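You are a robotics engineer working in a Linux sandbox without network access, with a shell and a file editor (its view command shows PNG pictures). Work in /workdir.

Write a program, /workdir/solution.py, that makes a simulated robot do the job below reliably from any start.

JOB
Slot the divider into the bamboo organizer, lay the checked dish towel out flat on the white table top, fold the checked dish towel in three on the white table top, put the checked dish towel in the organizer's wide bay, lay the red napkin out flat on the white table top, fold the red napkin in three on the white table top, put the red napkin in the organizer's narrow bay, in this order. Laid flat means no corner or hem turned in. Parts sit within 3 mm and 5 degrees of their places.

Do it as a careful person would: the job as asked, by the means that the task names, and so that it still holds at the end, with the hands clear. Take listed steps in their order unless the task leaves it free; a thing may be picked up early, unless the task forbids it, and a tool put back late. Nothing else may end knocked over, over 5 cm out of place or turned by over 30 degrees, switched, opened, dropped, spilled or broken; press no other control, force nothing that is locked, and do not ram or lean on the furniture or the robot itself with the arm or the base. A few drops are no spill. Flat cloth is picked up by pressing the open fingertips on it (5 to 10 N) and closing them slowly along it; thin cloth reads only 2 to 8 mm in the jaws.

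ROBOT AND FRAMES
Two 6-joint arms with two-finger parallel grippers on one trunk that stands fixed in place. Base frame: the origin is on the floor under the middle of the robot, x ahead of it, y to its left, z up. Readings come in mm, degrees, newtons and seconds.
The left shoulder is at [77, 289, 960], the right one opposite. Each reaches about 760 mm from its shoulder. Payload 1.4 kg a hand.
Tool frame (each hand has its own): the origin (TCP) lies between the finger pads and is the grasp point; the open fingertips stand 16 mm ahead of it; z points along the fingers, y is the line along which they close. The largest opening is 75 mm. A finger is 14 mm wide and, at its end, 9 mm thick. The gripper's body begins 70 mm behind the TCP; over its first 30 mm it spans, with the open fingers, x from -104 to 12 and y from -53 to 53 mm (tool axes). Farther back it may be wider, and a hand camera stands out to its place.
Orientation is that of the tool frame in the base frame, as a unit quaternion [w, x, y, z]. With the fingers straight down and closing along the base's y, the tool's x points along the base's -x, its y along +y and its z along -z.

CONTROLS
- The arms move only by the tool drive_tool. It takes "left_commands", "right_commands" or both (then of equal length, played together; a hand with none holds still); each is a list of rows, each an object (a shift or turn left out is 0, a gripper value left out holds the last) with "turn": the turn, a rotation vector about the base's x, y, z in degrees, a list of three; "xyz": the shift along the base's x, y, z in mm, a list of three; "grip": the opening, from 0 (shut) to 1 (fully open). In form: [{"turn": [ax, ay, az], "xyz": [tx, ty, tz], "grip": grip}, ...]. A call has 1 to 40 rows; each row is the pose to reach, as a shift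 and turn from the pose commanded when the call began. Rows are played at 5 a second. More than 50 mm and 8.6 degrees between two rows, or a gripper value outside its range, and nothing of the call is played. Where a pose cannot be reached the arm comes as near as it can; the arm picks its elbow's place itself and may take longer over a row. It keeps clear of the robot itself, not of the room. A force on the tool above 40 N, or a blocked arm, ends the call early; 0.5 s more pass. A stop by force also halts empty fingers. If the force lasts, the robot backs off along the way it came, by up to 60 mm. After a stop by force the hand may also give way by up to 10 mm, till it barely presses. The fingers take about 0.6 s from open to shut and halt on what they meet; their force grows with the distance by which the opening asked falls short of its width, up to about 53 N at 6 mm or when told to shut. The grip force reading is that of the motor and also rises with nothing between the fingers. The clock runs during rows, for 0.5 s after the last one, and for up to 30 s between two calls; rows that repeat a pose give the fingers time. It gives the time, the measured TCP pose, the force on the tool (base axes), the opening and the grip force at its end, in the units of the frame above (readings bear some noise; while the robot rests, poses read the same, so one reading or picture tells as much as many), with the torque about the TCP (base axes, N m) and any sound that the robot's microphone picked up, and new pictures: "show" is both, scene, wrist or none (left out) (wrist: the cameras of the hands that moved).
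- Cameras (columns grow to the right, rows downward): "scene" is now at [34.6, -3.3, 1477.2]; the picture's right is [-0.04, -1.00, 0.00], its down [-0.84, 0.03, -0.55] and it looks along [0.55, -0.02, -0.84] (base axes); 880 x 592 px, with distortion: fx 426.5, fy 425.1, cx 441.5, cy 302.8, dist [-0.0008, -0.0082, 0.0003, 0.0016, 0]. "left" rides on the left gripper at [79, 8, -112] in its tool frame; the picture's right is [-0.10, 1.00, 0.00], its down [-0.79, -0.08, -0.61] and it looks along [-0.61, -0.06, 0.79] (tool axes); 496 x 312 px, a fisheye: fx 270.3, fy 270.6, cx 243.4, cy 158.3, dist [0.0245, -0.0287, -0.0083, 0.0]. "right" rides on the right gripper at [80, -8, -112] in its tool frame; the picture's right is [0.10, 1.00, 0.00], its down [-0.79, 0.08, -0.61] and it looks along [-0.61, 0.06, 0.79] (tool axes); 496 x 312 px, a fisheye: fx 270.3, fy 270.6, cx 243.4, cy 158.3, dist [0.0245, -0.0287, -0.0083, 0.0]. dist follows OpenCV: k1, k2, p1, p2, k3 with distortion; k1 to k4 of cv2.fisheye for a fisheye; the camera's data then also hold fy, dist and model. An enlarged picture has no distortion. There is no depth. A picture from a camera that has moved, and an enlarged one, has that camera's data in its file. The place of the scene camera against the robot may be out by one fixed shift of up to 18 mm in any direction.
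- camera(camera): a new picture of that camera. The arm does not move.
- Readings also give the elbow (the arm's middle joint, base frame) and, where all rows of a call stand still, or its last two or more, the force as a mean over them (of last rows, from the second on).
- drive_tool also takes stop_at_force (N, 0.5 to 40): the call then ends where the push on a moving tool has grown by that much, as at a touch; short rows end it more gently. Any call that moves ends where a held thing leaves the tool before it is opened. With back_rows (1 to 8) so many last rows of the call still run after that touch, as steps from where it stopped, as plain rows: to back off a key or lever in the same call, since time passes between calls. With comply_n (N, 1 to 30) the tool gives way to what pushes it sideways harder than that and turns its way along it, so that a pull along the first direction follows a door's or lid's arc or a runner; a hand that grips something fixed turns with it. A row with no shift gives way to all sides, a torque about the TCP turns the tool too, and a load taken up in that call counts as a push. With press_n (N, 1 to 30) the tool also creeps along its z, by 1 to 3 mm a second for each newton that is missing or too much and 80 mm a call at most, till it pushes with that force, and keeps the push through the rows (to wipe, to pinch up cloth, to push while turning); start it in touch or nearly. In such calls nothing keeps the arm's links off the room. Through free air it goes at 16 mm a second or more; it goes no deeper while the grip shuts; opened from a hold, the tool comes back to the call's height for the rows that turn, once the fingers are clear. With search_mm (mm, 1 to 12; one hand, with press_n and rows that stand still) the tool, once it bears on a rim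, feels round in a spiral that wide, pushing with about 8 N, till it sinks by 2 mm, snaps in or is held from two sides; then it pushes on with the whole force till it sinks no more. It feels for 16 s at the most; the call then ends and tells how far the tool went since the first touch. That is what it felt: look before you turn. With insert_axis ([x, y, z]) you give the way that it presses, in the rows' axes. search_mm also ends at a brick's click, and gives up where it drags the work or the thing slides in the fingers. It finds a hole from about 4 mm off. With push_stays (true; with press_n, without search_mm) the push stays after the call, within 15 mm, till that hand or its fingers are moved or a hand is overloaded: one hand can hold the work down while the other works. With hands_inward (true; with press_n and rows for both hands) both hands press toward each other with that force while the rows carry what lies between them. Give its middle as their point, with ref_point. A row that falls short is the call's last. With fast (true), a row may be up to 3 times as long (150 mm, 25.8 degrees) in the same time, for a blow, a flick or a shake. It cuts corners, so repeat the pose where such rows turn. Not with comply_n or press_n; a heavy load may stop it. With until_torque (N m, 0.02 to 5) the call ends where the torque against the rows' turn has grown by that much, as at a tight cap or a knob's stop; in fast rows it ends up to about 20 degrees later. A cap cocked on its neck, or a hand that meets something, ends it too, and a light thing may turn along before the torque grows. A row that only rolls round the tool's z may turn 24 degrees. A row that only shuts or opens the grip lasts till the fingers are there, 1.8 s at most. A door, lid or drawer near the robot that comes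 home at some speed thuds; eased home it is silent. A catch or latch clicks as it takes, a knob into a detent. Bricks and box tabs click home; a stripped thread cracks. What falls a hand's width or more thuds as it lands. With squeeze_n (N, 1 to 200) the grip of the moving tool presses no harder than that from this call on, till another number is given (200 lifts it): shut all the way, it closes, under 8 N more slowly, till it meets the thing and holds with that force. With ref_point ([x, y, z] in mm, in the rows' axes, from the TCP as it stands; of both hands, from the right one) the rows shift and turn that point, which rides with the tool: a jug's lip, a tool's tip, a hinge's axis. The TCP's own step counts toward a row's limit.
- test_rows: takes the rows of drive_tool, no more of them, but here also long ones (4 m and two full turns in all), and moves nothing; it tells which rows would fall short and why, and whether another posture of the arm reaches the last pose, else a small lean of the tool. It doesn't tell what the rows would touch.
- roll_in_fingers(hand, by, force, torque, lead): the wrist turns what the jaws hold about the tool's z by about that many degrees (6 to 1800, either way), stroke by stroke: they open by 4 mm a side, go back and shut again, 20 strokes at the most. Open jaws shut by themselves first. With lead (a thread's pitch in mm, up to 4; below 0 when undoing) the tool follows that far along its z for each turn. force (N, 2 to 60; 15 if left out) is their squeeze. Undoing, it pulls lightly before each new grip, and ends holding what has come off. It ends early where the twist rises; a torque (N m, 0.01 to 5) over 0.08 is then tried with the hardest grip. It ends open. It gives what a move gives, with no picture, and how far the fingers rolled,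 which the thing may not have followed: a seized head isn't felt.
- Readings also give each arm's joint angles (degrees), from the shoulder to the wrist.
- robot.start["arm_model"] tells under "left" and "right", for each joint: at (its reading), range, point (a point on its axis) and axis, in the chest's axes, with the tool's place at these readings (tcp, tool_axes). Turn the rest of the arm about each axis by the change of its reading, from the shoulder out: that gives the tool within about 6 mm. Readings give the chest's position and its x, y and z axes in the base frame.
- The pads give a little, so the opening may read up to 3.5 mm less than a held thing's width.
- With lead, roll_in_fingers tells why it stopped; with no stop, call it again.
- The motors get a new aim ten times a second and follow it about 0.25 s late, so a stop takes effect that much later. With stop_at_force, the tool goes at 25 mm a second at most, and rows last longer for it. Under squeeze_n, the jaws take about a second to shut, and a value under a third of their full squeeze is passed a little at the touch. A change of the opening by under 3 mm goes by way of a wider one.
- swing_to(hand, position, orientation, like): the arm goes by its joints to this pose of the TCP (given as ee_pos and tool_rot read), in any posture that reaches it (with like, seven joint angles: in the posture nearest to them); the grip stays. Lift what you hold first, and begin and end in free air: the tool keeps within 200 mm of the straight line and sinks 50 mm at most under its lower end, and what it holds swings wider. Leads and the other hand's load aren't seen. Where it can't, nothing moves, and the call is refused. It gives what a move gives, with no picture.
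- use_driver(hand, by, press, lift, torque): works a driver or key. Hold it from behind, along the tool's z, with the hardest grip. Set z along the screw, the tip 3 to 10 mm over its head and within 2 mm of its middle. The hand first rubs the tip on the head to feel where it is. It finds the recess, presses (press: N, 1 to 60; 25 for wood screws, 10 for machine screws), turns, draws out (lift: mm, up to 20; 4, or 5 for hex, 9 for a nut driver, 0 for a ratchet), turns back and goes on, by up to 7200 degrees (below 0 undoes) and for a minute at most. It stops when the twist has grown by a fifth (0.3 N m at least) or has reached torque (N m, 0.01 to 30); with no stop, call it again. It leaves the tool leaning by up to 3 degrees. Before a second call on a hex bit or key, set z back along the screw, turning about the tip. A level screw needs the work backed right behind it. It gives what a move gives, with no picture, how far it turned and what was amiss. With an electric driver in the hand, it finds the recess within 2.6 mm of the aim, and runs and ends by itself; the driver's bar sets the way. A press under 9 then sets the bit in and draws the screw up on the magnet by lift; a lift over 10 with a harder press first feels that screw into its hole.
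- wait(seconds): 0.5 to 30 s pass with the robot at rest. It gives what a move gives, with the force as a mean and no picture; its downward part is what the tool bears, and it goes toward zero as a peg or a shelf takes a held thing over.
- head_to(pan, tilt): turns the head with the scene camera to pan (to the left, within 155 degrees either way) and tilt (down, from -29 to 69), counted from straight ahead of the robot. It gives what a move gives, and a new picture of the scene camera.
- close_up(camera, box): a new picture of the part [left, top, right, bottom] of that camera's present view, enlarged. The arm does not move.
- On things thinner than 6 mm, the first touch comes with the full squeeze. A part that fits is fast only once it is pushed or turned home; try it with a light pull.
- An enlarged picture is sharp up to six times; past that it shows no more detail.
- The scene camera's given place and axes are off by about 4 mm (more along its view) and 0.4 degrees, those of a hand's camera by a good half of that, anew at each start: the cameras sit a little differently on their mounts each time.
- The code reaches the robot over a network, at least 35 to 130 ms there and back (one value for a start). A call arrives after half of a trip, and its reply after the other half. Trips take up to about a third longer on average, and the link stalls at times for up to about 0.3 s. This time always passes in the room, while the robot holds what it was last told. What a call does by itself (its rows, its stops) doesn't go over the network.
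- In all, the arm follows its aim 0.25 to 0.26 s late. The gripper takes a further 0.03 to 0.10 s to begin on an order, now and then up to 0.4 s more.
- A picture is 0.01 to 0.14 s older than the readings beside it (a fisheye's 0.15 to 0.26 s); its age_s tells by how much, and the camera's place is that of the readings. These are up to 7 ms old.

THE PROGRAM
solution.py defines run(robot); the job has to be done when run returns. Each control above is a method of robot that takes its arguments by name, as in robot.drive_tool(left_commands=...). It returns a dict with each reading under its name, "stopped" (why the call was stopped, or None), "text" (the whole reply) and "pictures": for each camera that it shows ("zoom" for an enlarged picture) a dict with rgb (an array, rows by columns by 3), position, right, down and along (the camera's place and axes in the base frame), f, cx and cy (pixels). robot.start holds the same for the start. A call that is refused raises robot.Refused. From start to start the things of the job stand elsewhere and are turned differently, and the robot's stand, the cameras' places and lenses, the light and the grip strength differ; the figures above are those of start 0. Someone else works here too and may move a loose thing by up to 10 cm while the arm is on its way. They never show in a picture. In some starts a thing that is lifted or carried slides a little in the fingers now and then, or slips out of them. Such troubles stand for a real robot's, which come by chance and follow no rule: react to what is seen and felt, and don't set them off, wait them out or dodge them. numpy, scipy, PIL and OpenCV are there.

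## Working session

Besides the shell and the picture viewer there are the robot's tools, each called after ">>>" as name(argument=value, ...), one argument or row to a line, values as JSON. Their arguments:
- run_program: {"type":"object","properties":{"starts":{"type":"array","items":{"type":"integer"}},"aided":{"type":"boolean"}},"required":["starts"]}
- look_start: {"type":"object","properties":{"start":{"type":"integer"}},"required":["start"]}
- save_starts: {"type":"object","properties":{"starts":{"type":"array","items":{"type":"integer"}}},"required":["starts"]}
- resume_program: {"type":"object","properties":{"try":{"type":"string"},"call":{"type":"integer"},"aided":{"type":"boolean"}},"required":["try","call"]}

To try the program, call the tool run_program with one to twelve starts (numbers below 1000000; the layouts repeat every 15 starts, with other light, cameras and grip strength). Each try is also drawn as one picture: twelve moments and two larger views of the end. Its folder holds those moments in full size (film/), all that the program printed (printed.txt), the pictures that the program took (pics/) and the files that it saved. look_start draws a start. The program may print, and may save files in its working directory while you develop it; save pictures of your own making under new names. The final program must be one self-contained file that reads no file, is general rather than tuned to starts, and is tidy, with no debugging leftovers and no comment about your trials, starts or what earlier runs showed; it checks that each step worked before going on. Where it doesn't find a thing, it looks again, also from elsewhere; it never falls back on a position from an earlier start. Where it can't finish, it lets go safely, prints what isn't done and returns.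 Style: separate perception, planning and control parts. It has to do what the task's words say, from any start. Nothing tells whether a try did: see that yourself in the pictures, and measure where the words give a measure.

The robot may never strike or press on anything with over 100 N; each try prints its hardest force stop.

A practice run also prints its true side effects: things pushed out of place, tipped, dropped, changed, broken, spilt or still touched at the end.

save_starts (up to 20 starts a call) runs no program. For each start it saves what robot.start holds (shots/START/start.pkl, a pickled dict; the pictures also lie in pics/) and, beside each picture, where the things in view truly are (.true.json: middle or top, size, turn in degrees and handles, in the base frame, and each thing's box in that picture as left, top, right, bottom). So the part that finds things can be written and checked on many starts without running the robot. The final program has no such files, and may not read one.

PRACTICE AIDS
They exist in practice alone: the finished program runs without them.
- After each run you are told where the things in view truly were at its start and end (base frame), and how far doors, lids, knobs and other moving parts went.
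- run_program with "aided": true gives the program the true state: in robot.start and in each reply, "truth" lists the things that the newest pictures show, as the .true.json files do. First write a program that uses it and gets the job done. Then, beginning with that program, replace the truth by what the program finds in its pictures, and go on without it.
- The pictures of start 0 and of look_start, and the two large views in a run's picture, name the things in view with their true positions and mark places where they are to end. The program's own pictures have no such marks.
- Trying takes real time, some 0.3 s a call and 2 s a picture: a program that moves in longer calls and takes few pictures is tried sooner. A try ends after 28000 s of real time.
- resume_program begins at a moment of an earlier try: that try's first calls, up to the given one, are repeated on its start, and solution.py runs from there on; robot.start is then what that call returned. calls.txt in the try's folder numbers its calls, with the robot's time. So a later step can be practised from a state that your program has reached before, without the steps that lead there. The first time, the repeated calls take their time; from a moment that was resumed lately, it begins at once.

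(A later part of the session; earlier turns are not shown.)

```bash
cd /workdir; cat runs/021_start10/log.txt | tail -30; echo ------; cat runs/022_start10/log.txt | tail -30; wc -l src/* dev/*.py
```

```text
[0 t=0] st='019_start10',Z=1
[3 t=164] look che cover 1.02 c [436.8  76.9] sides [386.7 269.7] yaw 87.23 | true [[302, -109, 741], [564, -122, 741], [575, 255, 755], [316, 266, 741]] 755.0
[3 t=164] sheet [441.9  72.5] -2.44 264.25 382.36
[3 t=164] ridge 0.55 {'left': (array([558., 135.]), -2, np.float64(20.0)), 'right': (array([319., 145.]), 13, np.float64(26.0))} 39.83
[3 t=164] approach 95 0
[11 t=190] RES {'k': 'ridge', 'an': 0, 'roll': 0, 'h': 'l', 'w': 56, 'pitch': 20, 'press': 7, 'first': None, 'level': 0, 'ok': 1, 'open': 2.8, 'o0': 2.7, 'F': 15.0, 'lever': [-2], 'like': 0.99}
[11 t=190] RES {'k': 'ridge', 'an': 0, 'roll': 0, 'h': 'r', 'w': 56, 'pitch': 26, 'press': 7, 'first': None, 'level': 0, 'ok': 1, 'open': 2.8, 'o0': 2.9, 'F': 8.5, 'lever': [-15], 'like': 0.97}
[14 t=193] Traceback (most recent call last):
  File "solution.py", line 933, in run
    try: f(robot)
         ~^^^^^^^
  File "solution.py", line 1229, in run
    ridge(S,seen,sh,64,[(10,15),(30,25),(10,75),(-50,100),(-100,95),(-150,60),(-180,25),(-190,16)],V); seen=S.find_cloth(TOWEL)
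    ~~~~~^^^^^^^^^^^^^^^^^^^^^^^^^^^^^^^^^^^^^^^^^^^^^^^^^^^^^^^^^^^^^^^^^^^^^^^^^^^^^^^^^^^^^^^^^^^^
  File "solution.py", line 1205, in ridge
    A.move(W(way[3:]),90); a,z=way[-1]; sg=np.sign(a-way[-3][0])
    ~~~~~~^^^^^^^^^^^^^^^
  File "solution.py", line 761, in move
    raise Setback("the arms would come too near each other")
<run_path>.Setback: the arms would come too near each other

[14 t=193] end real 247.3
------
[0 t=0] st='019_start10'
[3 t=164] look che cover 1.02 c [436.9  76.9] sides [386.6 269.7] yaw 87.27 | true [[302, -109, 741], [564, -122, 741], [575, 255, 755], [316, 266, 741]] 755.0
[3 t=164] sheet [441.9  72.5] -2.43 264.27 382.26
[3 t=164] ridge 0.55 {'left': (array([558., 135.]), -2, np.float64(20.0)), 'right': (array([319., 145.]), 13, np.float64(26.0))} 39.85
[3 t=164] approach 95 0
[11 t=184] RES {'k': 'ridge', 'an': 0, 'roll': 0, 'h': 'l', 'w': 56, 'pitch': 20, 'press': 7, 'first': None, 'level': 0, 'ok': 1, 'open': 2.3, 'o0': 2.3, 'F': 50.4, 'lever': [-6], 'like': 0.98}
[11 t=184] RES {'k': 'ridge', 'an': 0, 'roll': 0, 'h': 'r', 'w': 56, 'pitch': 26, 'press': 7, 'first': None, 'level': 0, 'ok': 1, 'open': 1.9, 'o0': 1.9, 'F': 51.0, 'lever': [19], 'like': 0.97}
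[11 t=184] Traceback (most recent call last):
  File "solution.py", line 933, in run
    try: f(robot)
         ~^^^^^^^
  File "solution.py", line 1231, in run
    ridge(S,seen,sh,64,[(-10,40),(-50,95),(-100,118),(-85,95),(-10,30),(10,12)],V); seen=S.find_cloth(TOWEL); sh=Sheet(seen.line); log('sheet',sh.centre-S.off,sh.yaw,sh.depth,sh.span)
    ~~~~~^^^^^^^^^^^^^^^^^^^^^^^^^^^^^^^^^^^^^^^^^^^^^^^^^^^^^^^^^^^^^^^^^^^^^^^^^
  File "solution.py", line 1204, in ridge
    A.move(W(way[:3]),90,hold=3); zoom(S,'top')
    ~~~~~~^^^^^^^^^^^^^^^^^^^^^^
  File "solution.py", line 761, in move
    raise Setback("the arms would come too near each other")
<run_path>.Setback: the arms would come too near each other

[11 t=184] end real 37.88
   229 src/a_base.py
   352 src/b_see.py
    73 src/c_plan.py
   153 src/d_ctl.py
    84 src/e_job.py
    23 dev/an1.py
    11 dev/an2.py
    13 dev/an3.py
    63 dev/cal.py
    39 dev/cal2.py
    37 dev/cal3.py
    26 dev/cal4.py
    12 dev/cal5.py
    25 dev/cal6.py
     4 dev/cal7.py
    18 dev/cl.py
    84 dev/ctl.py
    50 dev/dbg.py
    30 dev/divreach.py
    32 dev/e1.py
    26 dev/e2.py
    23 dev/e3.py
    37 dev/e4.py
    29 dev/e5.py
    79 dev/e6.py
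    23 dev/e7.py
    36 dev/kin.py
   112 dev/lib.py
    16 dev/sh.py
    10 dev/sheet.py
    11 dev/t1.py
    10 dev/t10.py
    23 dev/t11.py
    20 dev/t2.py
    14 dev/t3.py
    24 dev/t4.py
    11 dev/t5.py
    27 dev/t6.py
    18 dev/t7.py
    22 dev/t8.py
    15 dev/t9.py
    70 dev/x1.py
   127 dev/x2.py
   122 dev/x3.py
    34 dev/x4.py
    15 dev/x5.py
    74 dev/x6.py
    86 dev/x7.py
    14 dev/x8.py
    10 dev/x9.py
  2496 total
```

```bash
cd /workdir; cat src/a_base.py src/d_ctl.py
```

```text
"""Slot the divider into the organizer, then flatten, fold in three and stow the towel and the napkin.

Parts: geometry, the arm model, perception, planning, control, and the job that ties them together.
Lengths are in mm, angles in degrees, forces in newtons, all in the base frame.
"""
from dataclasses import dataclass
from itertools import combinations, product

import cv2
import numpy as np
from scipy import ndimage, optimize
from scipy.spatial.transform import Rotation

SIDE = {"left": 1.0, "right": -1.0}
OTHER = {"left": "right", "right": "left"}
UP = np.array([0.0, 0.0, 1.0])


class Setback(Exception):
    """A step did not work; the caller may look again and retry."""


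# ---------------------------------------------------------------------------------------------
# Geometry
# ---------------------------------------------------------------------------------------------

def norm(v):
    return np.linalg.norm(v, axis=-1)


def unit(v):
    v = np.asarray(v, float)
    return v / np.maximum(norm(v), 1e-9)[..., None]


def heading(angle):
    """The level unit vector (x, y) with this bearing."""
    return np.array([np.cos(np.radians(angle)), np.sin(np.radians(angle))])


def bearing(v):
    return np.degrees(np.arctan2(v[1], v[0]))


def wrap(angle, period=360.0):
    return (angle + period / 2) % period - period / 2


def leftward(v):
    return np.array([-v[1], v[0]])


def at_height(xy, z):
    return np.array([xy[0], xy[1], z], float)


def turn(axis, angle):
    return Rotation.from_rotvec(unit(axis) * angle, degrees=True).as_matrix()


def turn_between(start, end):
    """The rotation vector that takes one orientation to another."""
    return Rotation.from_matrix(end @ start.T).as_rotvec(degrees=True)


# ---------------------------------------------------------------------------------------------
# Arm model
# ---------------------------------------------------------------------------------------------

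FINGER_REACH = 16.0
FULL_OPENING = 75.0
FOOT = {hand: np.array([60.0, 300.0 * side, 960.0]) for hand, side in SIDE.items()}
SHOULDER_OFFSET, UPPER_ARM, FOREARM, FOREARM_KINK, WRIST_LINK = 20.0, 264.0, 252.3, 13.8, 74.1
STAND_FRONT, STAND_TOP = 162.0, 850.0
WRIST_TO_TCP = np.array([44.0, 0.0, 166.3])
JOINT_LOW = np.array([-148.0, -88.0, 28.0, -88.0, 2.0, -118.0])
JOINT_HIGH = np.array([173.0, 118.0, 175.0, 84.0, 178.0, 118.0])
# Balls (x, y, z, radius in the tool frame) that cover the fingers, the gripper and its camera.
HAND_BALLS = np.array([
    [0, 0, 0, 18], [-8, 0, -32, 32], [-20, 25, -78, 36], [-20, -25, -78, 36], [-72, 22, -85, 36],
    [-72, -22, -85, 36], [-44, 0, -128, 38], [35, 0, -105, 18], [82, 0, -114, 22]], float)
# A finger's outline: height over the tip, reach toward the tool's -x, thickness.
FINGER_OUTLINE = np.array([[0, 7, 4], [10, 15, 6], [20, 23, 8], [30, 32, 12], [40, 41, 16], [48, 49, 20],
                           [55, 60, 23], [62, 77, 26], [68, 100, 28]], float)


@dataclass
class Pose:
    """A hand's fingertip point and tool orientation."""
    tip: np.ndarray
    rot: np.ndarray

    @property
    def tcp(self):
        return self.tip - FINGER_REACH * self.rot[:, 2]

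    def shifted(self, shift):
        return Pose(self.tip + shift, self.rot)

    def turned(self, axis, angle):
        return Pose(self.tip, turn(axis, angle) @ self.rot)

    def toward(self, other, share):
        part = Rotation.from_rotvec(turn_between(self.rot, other.rot) * share, degrees=True)
        return Pose(self.tip + (other.tip - self.tip) * share, part.as_matrix() @ self.rot)


def pointing(yaw=0.0, pitch=0.0, roll=0.0):
    """Fingers down, facing `yaw`; `pitch` swings them that way and `roll` to its left."""
    facing = Rotation.from_euler("ZXY", [yaw, roll, -pitch], degrees=True)
    return facing.as_matrix() @ np.diag([-1.0, 1.0, -1.0])


def azimuth(hand, point):
    return bearing(np.asarray(point)[:2] - FOOT[hand][:2])


def posture(hand, pose):
    """Joint angles and link points for a pose, or None where the arm is too short."""
    wrist = pose.tcp - pose.rot @ WRIST_TO_TCP
    swing = azimuth(hand, wrist)
    out, across = at_height(heading(swing), 0), at_height(heading(swing + 90), 0)
    fingers = pose.rot[:, 2]
    dip = np.arctan2(fingers @ out, fingers[2]) % (2 * np.pi)
    along = np.sin(dip) * out + np.cos(dip) * UP
    front = np.sin(dip) * UP - np.cos(dip) * out
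    shoulder, knuckle = FOOT[hand] + SHOULDER_OFFSET * out, wrist - WRIST_LINK * along
    span = knuckle - shoulder
    cosine = (span @ span - UPPER_ARM ** 2 - FOREARM ** 2) / (2 * UPPER_ARM * FOREARM)
    if abs(cosine) > 1:
        return None
    bend = np.arccos(cosine)
    lift = np.arctan2(span @ out, span[2]) - np.arctan2(FOREARM * np.sin(bend), UPPER_ARM + FOREARM * cosine)
    elbow = shoulder + UPPER_ARM * (np.sin(lift) * out + np.cos(lift) * UP)
    angles = np.degrees([0, lift, bend, dip - lift - bend, np.arccos(np.clip(fingers @ across, -1, 1)),
                         np.arctan2(pose.rot[:, 1] @ front, -pose.rot[:, 0] @ front)])
    angles += [-SIDE[hand] * swing, 0, FOREARM_KINK, -FOREARM_KINK, 0, 0]
    over = np.cos(lift + bend) * -out + np.sin(lift + bend) * UP
    return angles, (shoulder, elbow, elbow + 55 * over, knuckle, wrist, front)


def joint_room(hand, pose):
    """Degrees left to the nearest joint limit; negative where the pose is out of reach."""
    found = posture(hand, pose)
    return -99.0 if found is None else min((found[0] - JOINT_LOW).min(), (JOINT_HIGH - found[0]).min())


def stand_room(pose):
    """How far the hand's camera keeps from the crossbar of the robot's stand."""
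    x, _, z = pose.tcp + pose.rot @ HAND_BALLS[-1, :3]
    return max(x - STAND_FRONT, z - STAND_TOP) - HAND_BALLS[-1, 3]


def within_reach(hand, pose, room=3.0):
    """The pose with the fingers leant just as far as the stand and the arm's length need."""
    for _ in range(30):
        if stand_room(pose) > 3:
            break
        pose = pose.turned([0, 1, 0], 1.0)
    axis = at_height(heading(azimuth(hand, pose.tip) - 90), 0)
    for lean in np.arange(0.0, 80.0, 1.5):
        leant = pose.turned(axis, lean)
        if joint_room(hand, leant) >= room:
            return leant
    return pose


def hand_balls(pose):
    return np.c_[pose.tcp + HAND_BALLS[:, :3] @ pose.rot.T, HAND_BALLS[:, 3]]


def hand_points(pose, opening):
    """Points on the outline of the fingers and on the camera's underside."""
    points = [[x, way * (opening / 2 + thickness), -height] for height, reach, thickness in FINGER_OUTLINE
              for x in (7, -reach / 2, -reach) for way in (-1, 1)]
    points += [[x, y, z] for x, z in ((82, -122), (99, -139)) for y in (-22, 22)]
    return pose.tip + np.array(points) @ pose.rot.T


def arm_balls(hand, pose):
    """Balls (x, y, z, radius) that cover the whole arm."""
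    found = posture(hand, pose)
    if found is None:
        return hand_balls(pose)
    shoulder, elbow, crest, knuckle, wrist, front = found[1]
    links = [(shoulder, elbow, 46, 6), (crest, knuckle, 46, 6), (wrist, wrist + 72 * front, 36, 3)]
    balls = [np.c_[np.linspace(a, b, count), np.full(count, radius)] for a, b, radius, count in links]
    return np.vstack(balls + [hand_balls(pose)])


def gap_between(first, second):
    """The least distance between two sets of balls."""
    return (norm(first[:, None, :3] - second[None, :, :3]) - first[:, None, 3] - second[None, :, 3]).min()


def arm_gap(poses):
    return gap_between(*(arm_balls(hand, poses[hand]) for hand in SIDE))


class ArmErrors:
    """How a hand's true pose, in the frame that the scene camera measures in, differs from its reading.

    The model is an offset for each joint, a shift of the whole arm and a shift of the hand.
    """
    SPREAD = np.array([1.0, 1.0, 1.0, 3.0, 2.5, 4.0, 10.0, 10.0, 10.0, 2.0, 2.0, 2.0])

    def __init__(self, hand):
        self.hand = hand
        self.values = np.zeros(len(self.SPREAD))
        self.trim = np.zeros(3)
        self.roll = 0.0

    def effects(self, pose):
        """The shift and turn of the fingertips for a unit of each model value."""
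        shoulder, elbow, _, knuckle, wrist, front = posture(self.hand, within_reach(self.hand, pose, -20))[1]
        across = at_height(heading(azimuth(self.hand, wrist) + 90), 0)
        joints = [(FOOT[self.hand], UP), (shoulder, across), (elbow, across), (knuckle, across),
                  (wrist, front), (wrist, pose.rot[:, 2])]
        turning = [np.r_[np.radians(np.cross(axis, pose.tip - point)), axis] for point, axis in joints]
        return np.c_[np.transpose(turning), np.eye(6, 3), np.eye(6, 3) @ pose.rot]

    def correct(self, pose, sign=1.0):
        """The true pose for a reading; with sign -1, the reading for a true pose."""
        error = self.effects(pose) @ self.values + np.r_[self.trim, self.roll * pose.rot[:, 0]]
        return displaced(pose, sign * error)


def displaced(pose, error):
    return Pose(pose.tip + error[:3], Rotation.from_rotvec(error[3:], degrees=True).as_matrix() @ pose.rot)


# ---------------------------------------------------------------------------------------------
# Control
# ---------------------------------------------------------------------------------------------

FAST, CARRY, SLOW = 210.0, 120.0, 40.0
ROWS_PER_SECOND, ROWS_PER_CALL, ROW_TURN = 5.0, 40, 7.5
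PARKED = {hand: Pose(np.array([250.0, 400.0 * side, 1005.0]), pointing(25 * side, 5)) for hand, side in SIDE.items()}


class Arms:
    """Both arms, moved in true poses and kept clear of each other."""

    def __init__(self, robot):
        self.robot = robot
        self.state = dict(robot.start)
        self.settled = True
        self.errors = {hand: ArmErrors(hand) for hand in SIDE}

    def call(self, control, **arguments):
        try:
            reply = getattr(self.robot, control)(**arguments)
        except self.robot.Refused as refusal:
            raise Setback(f"{control} was refused: {refusal}") from refusal
        self.state.update(reply)
        self.settled = control == "wait" or (self.settled and control != "drive_tool")
        return reply

    def reading(self, hand):
        w, x, y, z = self.state[hand + "_tool_rot"]
        rot = Rotation.from_quat([x, y, z, w]).as_matrix()
        return Pose(np.array(self.state[hand + "_ee_pos"]) + FINGER_REACH * rot[:, 2], rot)

    def pose(self, hand):
        return self.errors[hand].correct(self.reading(hand))

    def force(self, hand):
        return np.array(self.state[hand + "_wrist_force"], float)

    def opening(self, hand):
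        return self.state[hand + "_opening"]

    def hand_picture(self, hand):
        """A picture from the hand's camera, taken once the hand is at rest."""
        if not self.settled:
            self.call("wait", seconds=0.8)
        data = self.call("camera", camera=hand)["pictures"][hand]
        return Picture(data).remount(self.reading(hand), self.pose(hand))

    def aim(self, hand, pose):
        """The reading at which the hand truly stands at the pose, leant if reaching needs it."""
        return within_reach(hand, self.errors[hand].correct(pose, -1), 2.0)

    def play(self, rows, grips=None, **options):
        """Drive through read poses, one a row. `grips` gives a hand one opening (mm), or one a row."""
        count = len(next(iter(rows.values())))
        for first in range(0, count, ROWS_PER_CALL):
            commands = {}
            for hand, poses in rows.items():
                origin = self.reading(hand) if first == 0 else poses[first - 1]
                lines = [{"xyz": (pose.tcp - origin.tcp).tolist(), "turn": turn_between(origin.rot, pose.rot).tolist()}
                         for pose in poses[first:first + ROWS_PER_CALL]]
                if grips and hand in grips:
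                    for line, width in zip(lines, np.broadcast_to(grips[hand], count)[first:]):
                        line["grip"] = float(width / FULL_OPENING)
                commands[hand + "_commands"] = lines
            reply = self.call("drive_tool", **commands, **options)
            if reply["stopped"]:
                return reply["stopped"]
        return None

    def route(self, ways, speed):
        """Rows through the waypoints, at these speeds (mm/s) for the legs, eased in and out."""
        here = {hand: self.pose(hand) for hand in ways}
        track, clock = [{hand: self.reading(hand) for hand in ways}], [0.0]
        legs = len(next(iter(ways.values())))
        for leg, leg_speed in enumerate(np.broadcast_to(speed, legs)):
            goal = {hand: ways[hand][leg] for hand in ways}
            parts = 1 + int(max(max(norm(goal[h].tip - here[h].tip) / 25, norm(turn_between(here[h].rot, goal[h].rot)) / 8)
                                for h in ways))
            for part in range(1, parts + 1):
                last, step = track[-1], {h: self.aim(h, here[h].toward(goal[h], part / parts)) for h in ways}
                clock.append(clock[-1] + 1e-3 + max(
                    max(norm(step[h].tcp - last[h].tcp) * ROWS_PER_SECOND / leg_speed,
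                        norm(turn_between(last[h].rot, step[h].rot)) / ROW_TURN) for h in ways))
                track.append(step)
            here = goal
        count, paces = 0, np.zeros(0)
        while paces.sum() < clock[-1]:
            count += 1
            paces = np.minimum(1.0, 0.45 * np.minimum(np.arange(count) + 1, count - np.arange(count)))
        marks = np.interp(np.cumsum(paces) * clock[-1] / paces.sum(), clock, np.arange(len(clock)))
        firsts = np.minimum(marks.astype(int), len(track) - 2)
        return {h: [track[i][h].toward(track[i + 1][h], mark - i) for i, mark in zip(firsts, marks)] for h in ways}

    def keeps_apart(self, rows):
        standing = {hand: self.pose(hand) for hand in SIDE}
        least = min(3.0, arm_gap(standing) - 5)
        return all(arm_gap({**standing, **{h: self.errors[h].correct(pose) for h, pose in zip(rows, poses)}}) > least
                   for poses in zip(*rows.values()))

    def move(self, ways, speed=FAST, grips=None, hold=0, **options):
        """Move hands through lists of true poses; a Setback if they would meet or do not arrive."""
        rows = {hand: poses + poses[-1:] * hold for hand, poses in self.route(ways, speed).items()}
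        if not self.keeps_apart(rows):
            raise Setback("the arms would come too near each other")
        stopped = self.play(rows, grips, **options)
        if stopped and "left the tool" in stopped:
            raise Setback("the held thing slipped out")
        if stopped and "stop_at_force" not in options:
            raise Setback(stopped)
        if not stopped and max(norm(self.reading(hand).tip - rows[hand][-1].tip) for hand in rows) > 30:
            raise Setback("a hand did not arrive")
        return stopped

    def shift(self, shifts, speed=SLOW, **options):
        return self.move({hand: [self.pose(hand).shifted(shift)] for hand, shift in shifts.items()}, speed, **options)

    def stand(self, hands, rows, grips=None, **options):
        return self.play({hand: [self.reading(hand)] * rows for hand in hands}, grips, **options)

    def park(self, hands, clear, grips=None):
        """Rise to the height `clear` and draw back out of the scene camera's view."""
        ways = {}
        for hand in hands:
            pose = self.pose(hand)
            if norm(pose.tip - PARKED[hand].tip) > 25:
                ways[hand] = [pose.shifted(UP * max(clear - pose.tip[2], 0)), PARKED[hand]]
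        if ways:
            self.move(ways, grips=grips)

    def touch_down(self, hands, press):
        """Let the fingertips sink till they bear on the table with about `press` newtons."""
        for _ in range(4):
            before = {hand: self.reading(hand).tip[2] for hand in hands}
            stopped = self.stand(hands, 4, press_n=press, insert_axis=[0, 0, -1])
            if stopped:
                raise Setback(stopped)
            if all(before[h] - self.reading(h).tip[2] < 2 or self.force(h)[2] > 0.8 * press for h in hands):
                return
        raise Setback("the fingers did not reach the table")

    def level_fingers(self, hand, press, opening):
        """Roll a pressing hand till both fingertips bear."""
        for size in (1.5, 1.1, 0.8, 0.5):
            pose = self.reading(hand)
            axis = unit(np.cross(pose.rot[:, 1], UP))
            lever = 1000 * np.dot(self.state[hand + "_ft_torque"], axis) / max(self.force(hand)[2], 4)
            share = np.clip(lever / (opening / 2 + 3), -1, 1)
            if abs(share) < 0.5:
                break
            self.play({hand: [pose.turned(axis, share * size)] * 2}, press_n=press)
```

```bash
cd /workdir; cat src/b_see.py
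```

```text
# ---------------------------------------------------------------------------------------------
# The things of the job
# ---------------------------------------------------------------------------------------------

ORGANIZER_SIZE = np.array([314.0, 298.0, 45.0])
ORGANIZER_WALL, ORGANIZER_FLOOR, SLOT_OFFSET = 7.0, 4.0, 23.0
DIVIDER_SIZE = np.array([298.0, 8.0, 52.0])
REST_SIZE = np.array([140.0, 44.0, 22.0])
REST_FLOOR = 6.0


@dataclass(frozen=True)
class Cloth:
    name: str
    length: float
    width: float
    checked: bool


TOWEL = Cloth("checked dish towel", 384.0, 256.0, True)
NAPKIN = Cloth("red napkin", 270.0, 270.0, False)


@dataclass
class Box:
    centre: np.ndarray
    rot: np.ndarray
    size: np.ndarray

    SIGNS = np.array([[i, j, k] for i in (-1, 1) for j in (-1, 1) for k in (-1, 1)])
    EDGES = np.array([(a, b) for a, b in combinations(range(8), 2) if a ^ b in (1, 2, 4)])

    @classmethod
    def standing(cls, xy, foot, yaw, size):
        return cls(at_height(xy, foot + size[2] / 2), turn(UP, yaw), size)

    @property
    def yaw(self):
        return bearing(self.rot[:, 0])

    @property
    def foot(self):
        return self.centre[2] - self.size[2] / 2

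    def point(self, local):
        return self.centre + np.asarray(local, float) @ self.rot.T

    def corners(self):
        return self.point(self.SIGNS * self.size / 2)

    def distance(self, points):
        return norm(np.maximum(np.abs((points - self.centre) @ self.rot) - self.size / 2, 0))

    def outside(self, origin, rays):
        """The angle (radians) by which each ray from the origin passes outside the box's silhouette."""
        corners = unit(self.corners() - origin)
        planes = unit(np.cross(corners[self.EDGES[:, 0]], corners[self.EDGES[:, 1]]))
        sides = planes @ corners.T
        planes = np.vstack([planes[sides.max(1) < 1e-7], -planes[sides.min(1) > -1e-7]])
        return (rays @ planes.T).max(1)


# ---------------------------------------------------------------------------------------------
# Perception
# ---------------------------------------------------------------------------------------------

class Picture:
    """A camera's picture with its optics, and its colours measured against the white table."""

    def __init__(self, data):
        self.origin = np.array(data["position"], float)
        self.axes = np.array([data["right"], data["down"], data["along"]], float)
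        self.focal = data["f"]
        self.matrix = np.array([[data["f"], 0, data["cx"]], [0, data.get("fy", data["f"]), data["cy"]], [0, 0, 1.0]])
        self.distortion = np.array(data.get("dist", np.zeros(5)), float)
        self.lens = cv2.fisheye if data.get("model") == "fisheye" else cv2
        self.rgb = cv2.GaussianBlur(np.asarray(data["rgb"], np.float32), (0, 0), 0.8)
        logs = np.log(self.rgb + 4)
        blue = logs[..., 2][self.rgb.max(2) < 250]
        low, high = np.percentile(blue, [85, 97])
        logs -= np.median(logs[(logs[..., 2] >= low) & (logs[..., 2] <= high)], axis=0)
        self.warm, self.red, self.light = logs[..., 0] - logs[..., 2], logs[..., 0] - logs[..., 1], logs.mean(2)

    def remount(self, read, true):
        """Put a hand's camera where it is with the hand at `true` rather than at `read`."""
        change = true.rot @ read.rot.T
        self.origin = true.tip + change @ (self.origin - read.tip)
        self.axes = self.axes @ change.T
        return self

    def project(self, points):
        local = ((np.reshape(points, (-1, 3)) - self.origin) @ self.axes.T)
        local[:, 2] = np.maximum(local[:, 2], 1e-3)
        pixels = self.lens.projectPoints(local[:, None], np.zeros(3), np.zeros(3), self.matrix, self.distortion)[0]
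        return pixels.reshape(np.shape(points)[:-1] + (2,))

    def rays(self, pixels):
        flat = self.lens.undistortPoints(np.array(pixels, float).reshape(-1, 1, 2), self.matrix, self.distortion)[:, 0]
        return unit(np.c_[flat, np.ones(len(flat))] @ self.axes)

    @staticmethod
    def sample(layer, pixels):
        return ndimage.map_coordinates(layer, [pixels[..., 1], pixels[..., 0]], order=1, cval=np.nan)

    def wood(self):
        return (self.warm > 0.45) & (self.red < 0.62 * self.warm) & (self.light > -1.9)


class TopView:
    """A picture redrawn as seen from above on a level plane: rows run along x, columns along y."""

    def __init__(self, picture, low, high, level, step=1.0):
        self.low, self.step = np.floor(np.asarray(low, float)[:2]), step
        xs, ys = (np.arange(self.low[i], high[i], step) for i in (0, 1))
        self.points = np.dstack(np.meshgrid(xs, ys, indexing="ij") + (np.full((len(xs), len(ys)), level),))
        pixels = picture.project(self.points)
        layers = [picture.sample(layer, pixels) for layer in (picture.warm, picture.red, picture.light)]
        self.seen = np.isfinite(layers[0])
        self.warm, self.red, self.light = (np.nan_to_num(layer).astype(np.float32) for layer in layers)
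        self.wood = (self.warm > 0.45) & (self.red < 0.62 * self.warm) & (self.light > -1.9)

    def disc(self, radius):
        size = 2 * int(round(radius / self.step)) + 1
        return cv2.getStructuringElement(cv2.MORPH_ELLIPSE, (size, size))

    def morph(self, mask, operation, radius):
        pad = int(radius / self.step) + 2
        done = cv2.morphologyEx(np.pad(mask, pad).astype(np.uint8), operation, self.disc(radius))
        return done[pad:-pad, pad:-pad] > 0

    def outlines(self, mask, least_area):
        """Counter-clockwise outlines of the mask's patches, the largest first."""
        found = cv2.findContours(mask.astype(np.uint8), cv2.RETR_EXTERNAL, cv2.CHAIN_APPROX_NONE)[0]
        lines = [self.low + self.step * contour[:, 0, ::-1] for contour in found]
        lines = [line if area(line) > 0 else line[::-1] for line in lines if abs(area(line)) >= least_area]
        return sorted(lines, key=area, reverse=True)

    def dye(self, cloth):
        """From 0 to 1, how strongly each cell shows the cloth's colour."""
        return np.clip(-self.warm / 0.6 if cloth.checked else (self.red - 0.55 * np.clip(self.warm, 0, 0.9)) / 0.5, 0, 1)

    def cloth_mask(self, cloth):
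        dye = self.dye(cloth)
        if not cloth.checked:
            return self.morph(self.morph(dye > 0.5, cv2.MORPH_CLOSE, 4), cv2.MORPH_OPEN, 1)
        blue = self.morph((dye > 0.75) & (self.light < -0.5), cv2.MORPH_OPEN, 1)
        tinged = (dye > 0.22) & (self.light < -0.2) & self.morph(blue, cv2.MORPH_DILATE, 20)
        return self.morph(self.morph(tinged, cv2.MORPH_CLOSE, 13), cv2.MORPH_OPEN, 1)


def area(line):
    return 0.5 * np.sum(line[:, 0] * np.roll(line[:, 1], -1) - line[:, 1] * np.roll(line[:, 0], -1))


def least_rectangle(points):
    """Centre, side lengths (the longer first) and bearing of the longer side."""
    centre, sides, angle = cv2.minAreaRect(np.asarray(points, np.float32))
    return np.array(centre), np.sort(sides)[::-1], wrap(angle + (0 if sides[0] >= sides[1] else 90), 180)


def robust_fit(misses, guess, spread, scales, firm=lambda values: [], start=None):
    """The values near `guess` that make most of `misses(values)` and all of `firm(values)` small."""
    guess = np.asarray(guess, float)
    values = guess if start is None else start
    for scale in scales:
        def cost(trial):
            miss = misses(trial) / scale
            return np.r_[0.5 * np.sign(miss) * np.sqrt(np.log1p(miss ** 2)), (trial - guess) / spread, firm(trial)]
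        values = optimize.least_squares(cost, values, x_scale=spread, xtol=1e-4, ftol=1e-4, max_nfev=30).x
    return values


def wood_edge_rays(picture):
    """Rays through the edges where wood stands against the white table."""
    wood = picture.wood()
    found = cv2.findContours(wood.astype(np.uint8), cv2.RETR_LIST, cv2.CHAIN_APPROX_NONE)[0]
    cells = np.vstack([np.zeros((1, 2), int)] + [contour[::3, 0] for contour in found if len(contour) > 30])
    slope = np.gradient(cv2.GaussianBlur(wood.astype(np.float32), (0, 0), 2.5))
    outward = -unit(np.c_[slope[1][cells[:, 1], cells[:, 0]], slope[0][cells[:, 1], cells[:, 0]]])
    steps = np.linspace(-4, 4, 17)
    across = cells[:, None] + outward[:, None] * steps[:, None]
    blue, warm, light = (picture.sample(layer, across) for layer in (picture.rgb[..., 2], picture.warm, picture.light))
    clear = np.isfinite(blue).all(1) & (np.abs(warm[:, -1]) < 0.3) & (light[:, -1] > -1.0) & (blue[:, -1] > 1.5 * blue[:, 0])
    clear[0] = False
    rise = np.clip(np.diff(blue[clear]), 0, None) ** 3
    offset = rise @ (steps[1:] + steps[:-1]) / 2 / rise.sum(1)
    return picture.rays(cells[clear] + outward[clear] * offset[:, None]) if clear.any() else np.zeros((0, 3))


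def fit_boxes(picture, boxes_for, guess, spread, gate):
    """Fit boxes to the wood's outline; gives the values and the length of outline (mm) that agrees.

    Only edges within `gate` mm of the first guess's silhouette count.
    """
    rays = wood_edge_rays(picture)
    distance = norm(boxes_for(guess)[0].centre - picture.origin)

    def misses(values):
        return distance * np.min([box.outside(picture.origin, rays) for box in boxes_for(values)], axis=0)

    rays = rays[np.abs(misses(guess)) < gate]
    if len(rays) < 20:
        return np.asarray(guess, float), 0.0
    values = robust_fit(misses, guess, np.asarray(spread, float), (gate / 3, 2.0, 0.7))
    return values, np.sum(np.abs(misses(values)) < 1.5) * 3 * distance / picture.focal


def fit_arm_errors(errors, views, touches, organizer):
    """Set an arm's error model from (read pose, picture) views of the organizer and read poses on the table."""
    sights = []
    for pose, picture in views:
        rays = wood_edge_rays(picture)
        near = np.abs(organizer.outside(picture.origin, rays)) < 0.2
        sights.append((pose, errors.effects(pose), (picture.origin - pose.tip) @ pose.rot, rays[near] @ pose.rot))

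    def misses(values):
        angles = []
        for pose, effects, origin, rays in sights:
            true = displaced(pose, effects @ values)
            angles.append(organizer.outside(true.tip + true.rot @ origin, rays @ true.rot.T))
        return np.degrees(np.concatenate(angles))

    def agreement(values, scale):
        return np.sum(np.exp(-(misses(values) / scale) ** 2))

    heights = [(pose.tip[2] - organizer.foot, errors.effects(pose)[2]) for pose in touches]
    twists = [np.r_[0, 0, 0, wrist, np.zeros(6)] for wrist in product(np.arange(-7.5, 8.0, 2.5), repeat=3)]
    starts = [errors.values] + ([] if touches else sorted(twists, key=lambda values: -agreement(values, 1.5))[:4])
    fits = [robust_fit(misses, np.zeros(len(errors.SPREAD)), errors.SPREAD, (1.5, 0.6, 0.3),
                       lambda trial: [3 * (height + effect @ trial) for height, effect in heights], start)
            for start in starts]
    values = max(fits, key=lambda fit: agreement(fit, 0.4))
    if agreement(values, 0.4) < 250:
        raise Setback(f"the {errors.hand} hand's camera does not see enough of the organizer")
    errors.values = values


@dataclass
class Corner:
    point: np.ndarray
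    outward: np.ndarray
    edges: tuple
    flaw: float
    place: float


def resampled(line):
    """A closed outline, lightly smoothed, with a point every mm."""
    line = ndimage.gaussian_filter1d(line.astype(float), 1.0, axis=0, mode="wrap")
    run = np.r_[0, np.cumsum(norm(np.roll(line, -1, 0) - line))]
    marks = np.arange(0, run[-1], 1.0)
    return np.c_[tuple(np.interp(marks, run, np.r_[line[:, i], line[0, i]]) for i in (0, 1))]


def find_corners(line, reach=30):
    """Places where two straight stretches of the outline meet at about a right angle."""
    before, after = unit(np.roll(line, 20, 0) - line), unit(np.roll(line, -20, 0) - line)
    convex = after[:, 0] * before[:, 1] - after[:, 1] * before[:, 0] > 0
    bend = np.where(convex, 180 - np.degrees(np.arccos(np.clip(np.sum(before * after, 1), -1, 1))), 0)
    corners = []
    for i in np.nonzero((bend > 45) & (bend == ndimage.maximum_filter1d(bend, 31, mode="wrap")))[0]:
        middles, edges, wobble = [], [], 0.0
        for way in (-1, 1):
            stretch = line[(i + way * np.arange(5, reach)) % len(line)]
            middles.append(stretch.mean(0))
            along = np.linalg.svd(stretch - middles[-1], full_matrices=False)[2][0]
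            edges.append(along * np.sign(along @ (stretch[-1] - stretch[0])))
            wobble += np.std((stretch - middles[-1]) @ leftward(along))
        angle = np.degrees(np.arccos(np.clip(edges[0] @ edges[1], -1, 1)))
        if not 40 < angle < 135:
            continue
        point = middles[0] + edges[0] * np.linalg.solve(np.c_[edges[0], -edges[1]], middles[1] - middles[0])[0]
        blunt = norm(line - point).min()
        flaw = abs(angle - 90) / 12 + wobble / 1.2 + max(blunt - 2, 0) / 2.5
        corners.append(Corner(point if blunt < 5 else line[i], -unit(edges[0] + edges[1]), tuple(edges), flaw, i / len(line)))
    return corners


class Sighting:
    """A cloth as the scene camera sees it."""

    def __init__(self, cloth, view, line):
        self.cloth, self.view = cloth, view
        self.line = resampled(line)
        self.area = area(self.line)
        self.cover = self.area / (cloth.length * cloth.width)
        self.centre, self.sides, self.yaw = least_rectangle(self.line)
        self.corners = find_corners(self.line)

    def depth(self, point):
        """How far inside the outline a point lies; negative outside."""
        return cv2.pointPolygonTest(self.line.astype(np.float32), tuple(map(float, point[:2])), True)


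class Sheet:
    """The rectangle that an outline follows for the most part: `across` points left, `ahead` away."""

    def __init__(self, line):
        centre, _, yaw = least_rectangle(line)
        yaw = wrap(yaw, 90)
        for _ in range(3):
            axes = np.array([heading(yaw), heading(yaw + 90)])
            local = (line - centre) @ axes.T
            half = np.percentile(np.abs(local), 90, axis=0)
            offsets, slopes, weights = np.zeros((2, 2)), [], []
            for axis in (0, 1):
                for end, sign in enumerate((-1, 1)):
                    side = local[(sign * local[:, axis] > 0) & (np.abs(local[:, 1 - axis]) < 0.75 * half[1 - axis])]
                    slope, offsets[axis, end] = np.polyfit(side[:, 1 - axis], side[:, axis], 1) if len(side) > 9 else (0, 0)
                    slopes.append(slope if axis else -slope)
                    weights.append(half[1 - axis] ** 2)
            centre = centre + offsets.mean(1) @ axes
            yaw += np.degrees(np.average(slopes, weights=weights))
        self.centre, self.yaw = centre, yaw
        self.ahead, self.across = heading(yaw), heading(yaw + 90)
        self.depth, self.span = offsets[:, 1] - offsets[:, 0]

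    def point(self, ahead, across):
        return self.centre + ahead * self.ahead + across * self.across


def hidden_by_fingers(points, origin, pose, opening):
    """Which points the hand's own fingers hide from its camera."""
    eye, local = (origin - pose.tip) @ pose.rot, (points - pose.tip) @ pose.rot
    share = (eye[0] - 4) / np.maximum(eye[0] - local[..., 0], 1e-3)
    crossing = eye + (local - eye) * share[..., None]
    height, aside = -crossing[..., 2], np.abs(crossing[..., 1])
    return (height > 55) | ((height > -4) & (aside < opening / 2 + 9 + 0.6 * height))


def match_views(sighting, picture, pose, opening, spot, level, reach=24):
    """By how much the hand's camera sees the cloth round `spot` shifted, and how well it matches."""
    half = 60
    close = TopView(picture, np.floor(spot) - half, np.floor(spot) + half + 0.5, level)
    foreign = close.morph(close.wood | ((close.light < -1.1) & (close.dye(sighting.cloth) < 0.3)), cv2.MORPH_DILATE, 3)
    usable = close.seen & ~foreign & ~hidden_by_fingers(close.points, picture.origin, pose, opening)
    weight = (usable * np.exp(-norm(close.points[..., :2] - spot) ** 2 / (2 * 30.0 ** 2))).astype(np.float32)
    weight /= max(weight.sum(), 1e-6)
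    patch = cv2.GaussianBlur(close.dye(sighting.cloth), (0, 0), 1.5)
    patch -= np.sum(weight * patch)
    first = np.round(close.low - sighting.view.low).astype(int) - reach
    size = 2 * (half + reach) + 1
    known = cv2.warpAffine(cv2.GaussianBlur(sighting.view.dye(sighting.cloth), (0, 0), 1.5),
                           np.array([[1.0, 0, -first[1]], [0, 1.0, -first[0]]]), (size, size))
    mean, square, joint = (cv2.matchTemplate(a, b, cv2.TM_CCORR)
                             for a, b in ((known, weight), (known ** 2, weight), (known, weight * patch)))
    likeness = joint / np.sqrt((square - mean ** 2 + 1e-3) * (np.sum(weight * patch ** 2) + 1e-3))
    shifts = reach - np.dstack(np.mgrid[:2 * reach + 1, :2 * reach + 1])
    best = np.unravel_index(np.argmax(likeness - 0.06 * (norm(shifts) / reach) ** 2), likeness.shape)
    return shifts[best].astype(float), float(likeness[best])
```

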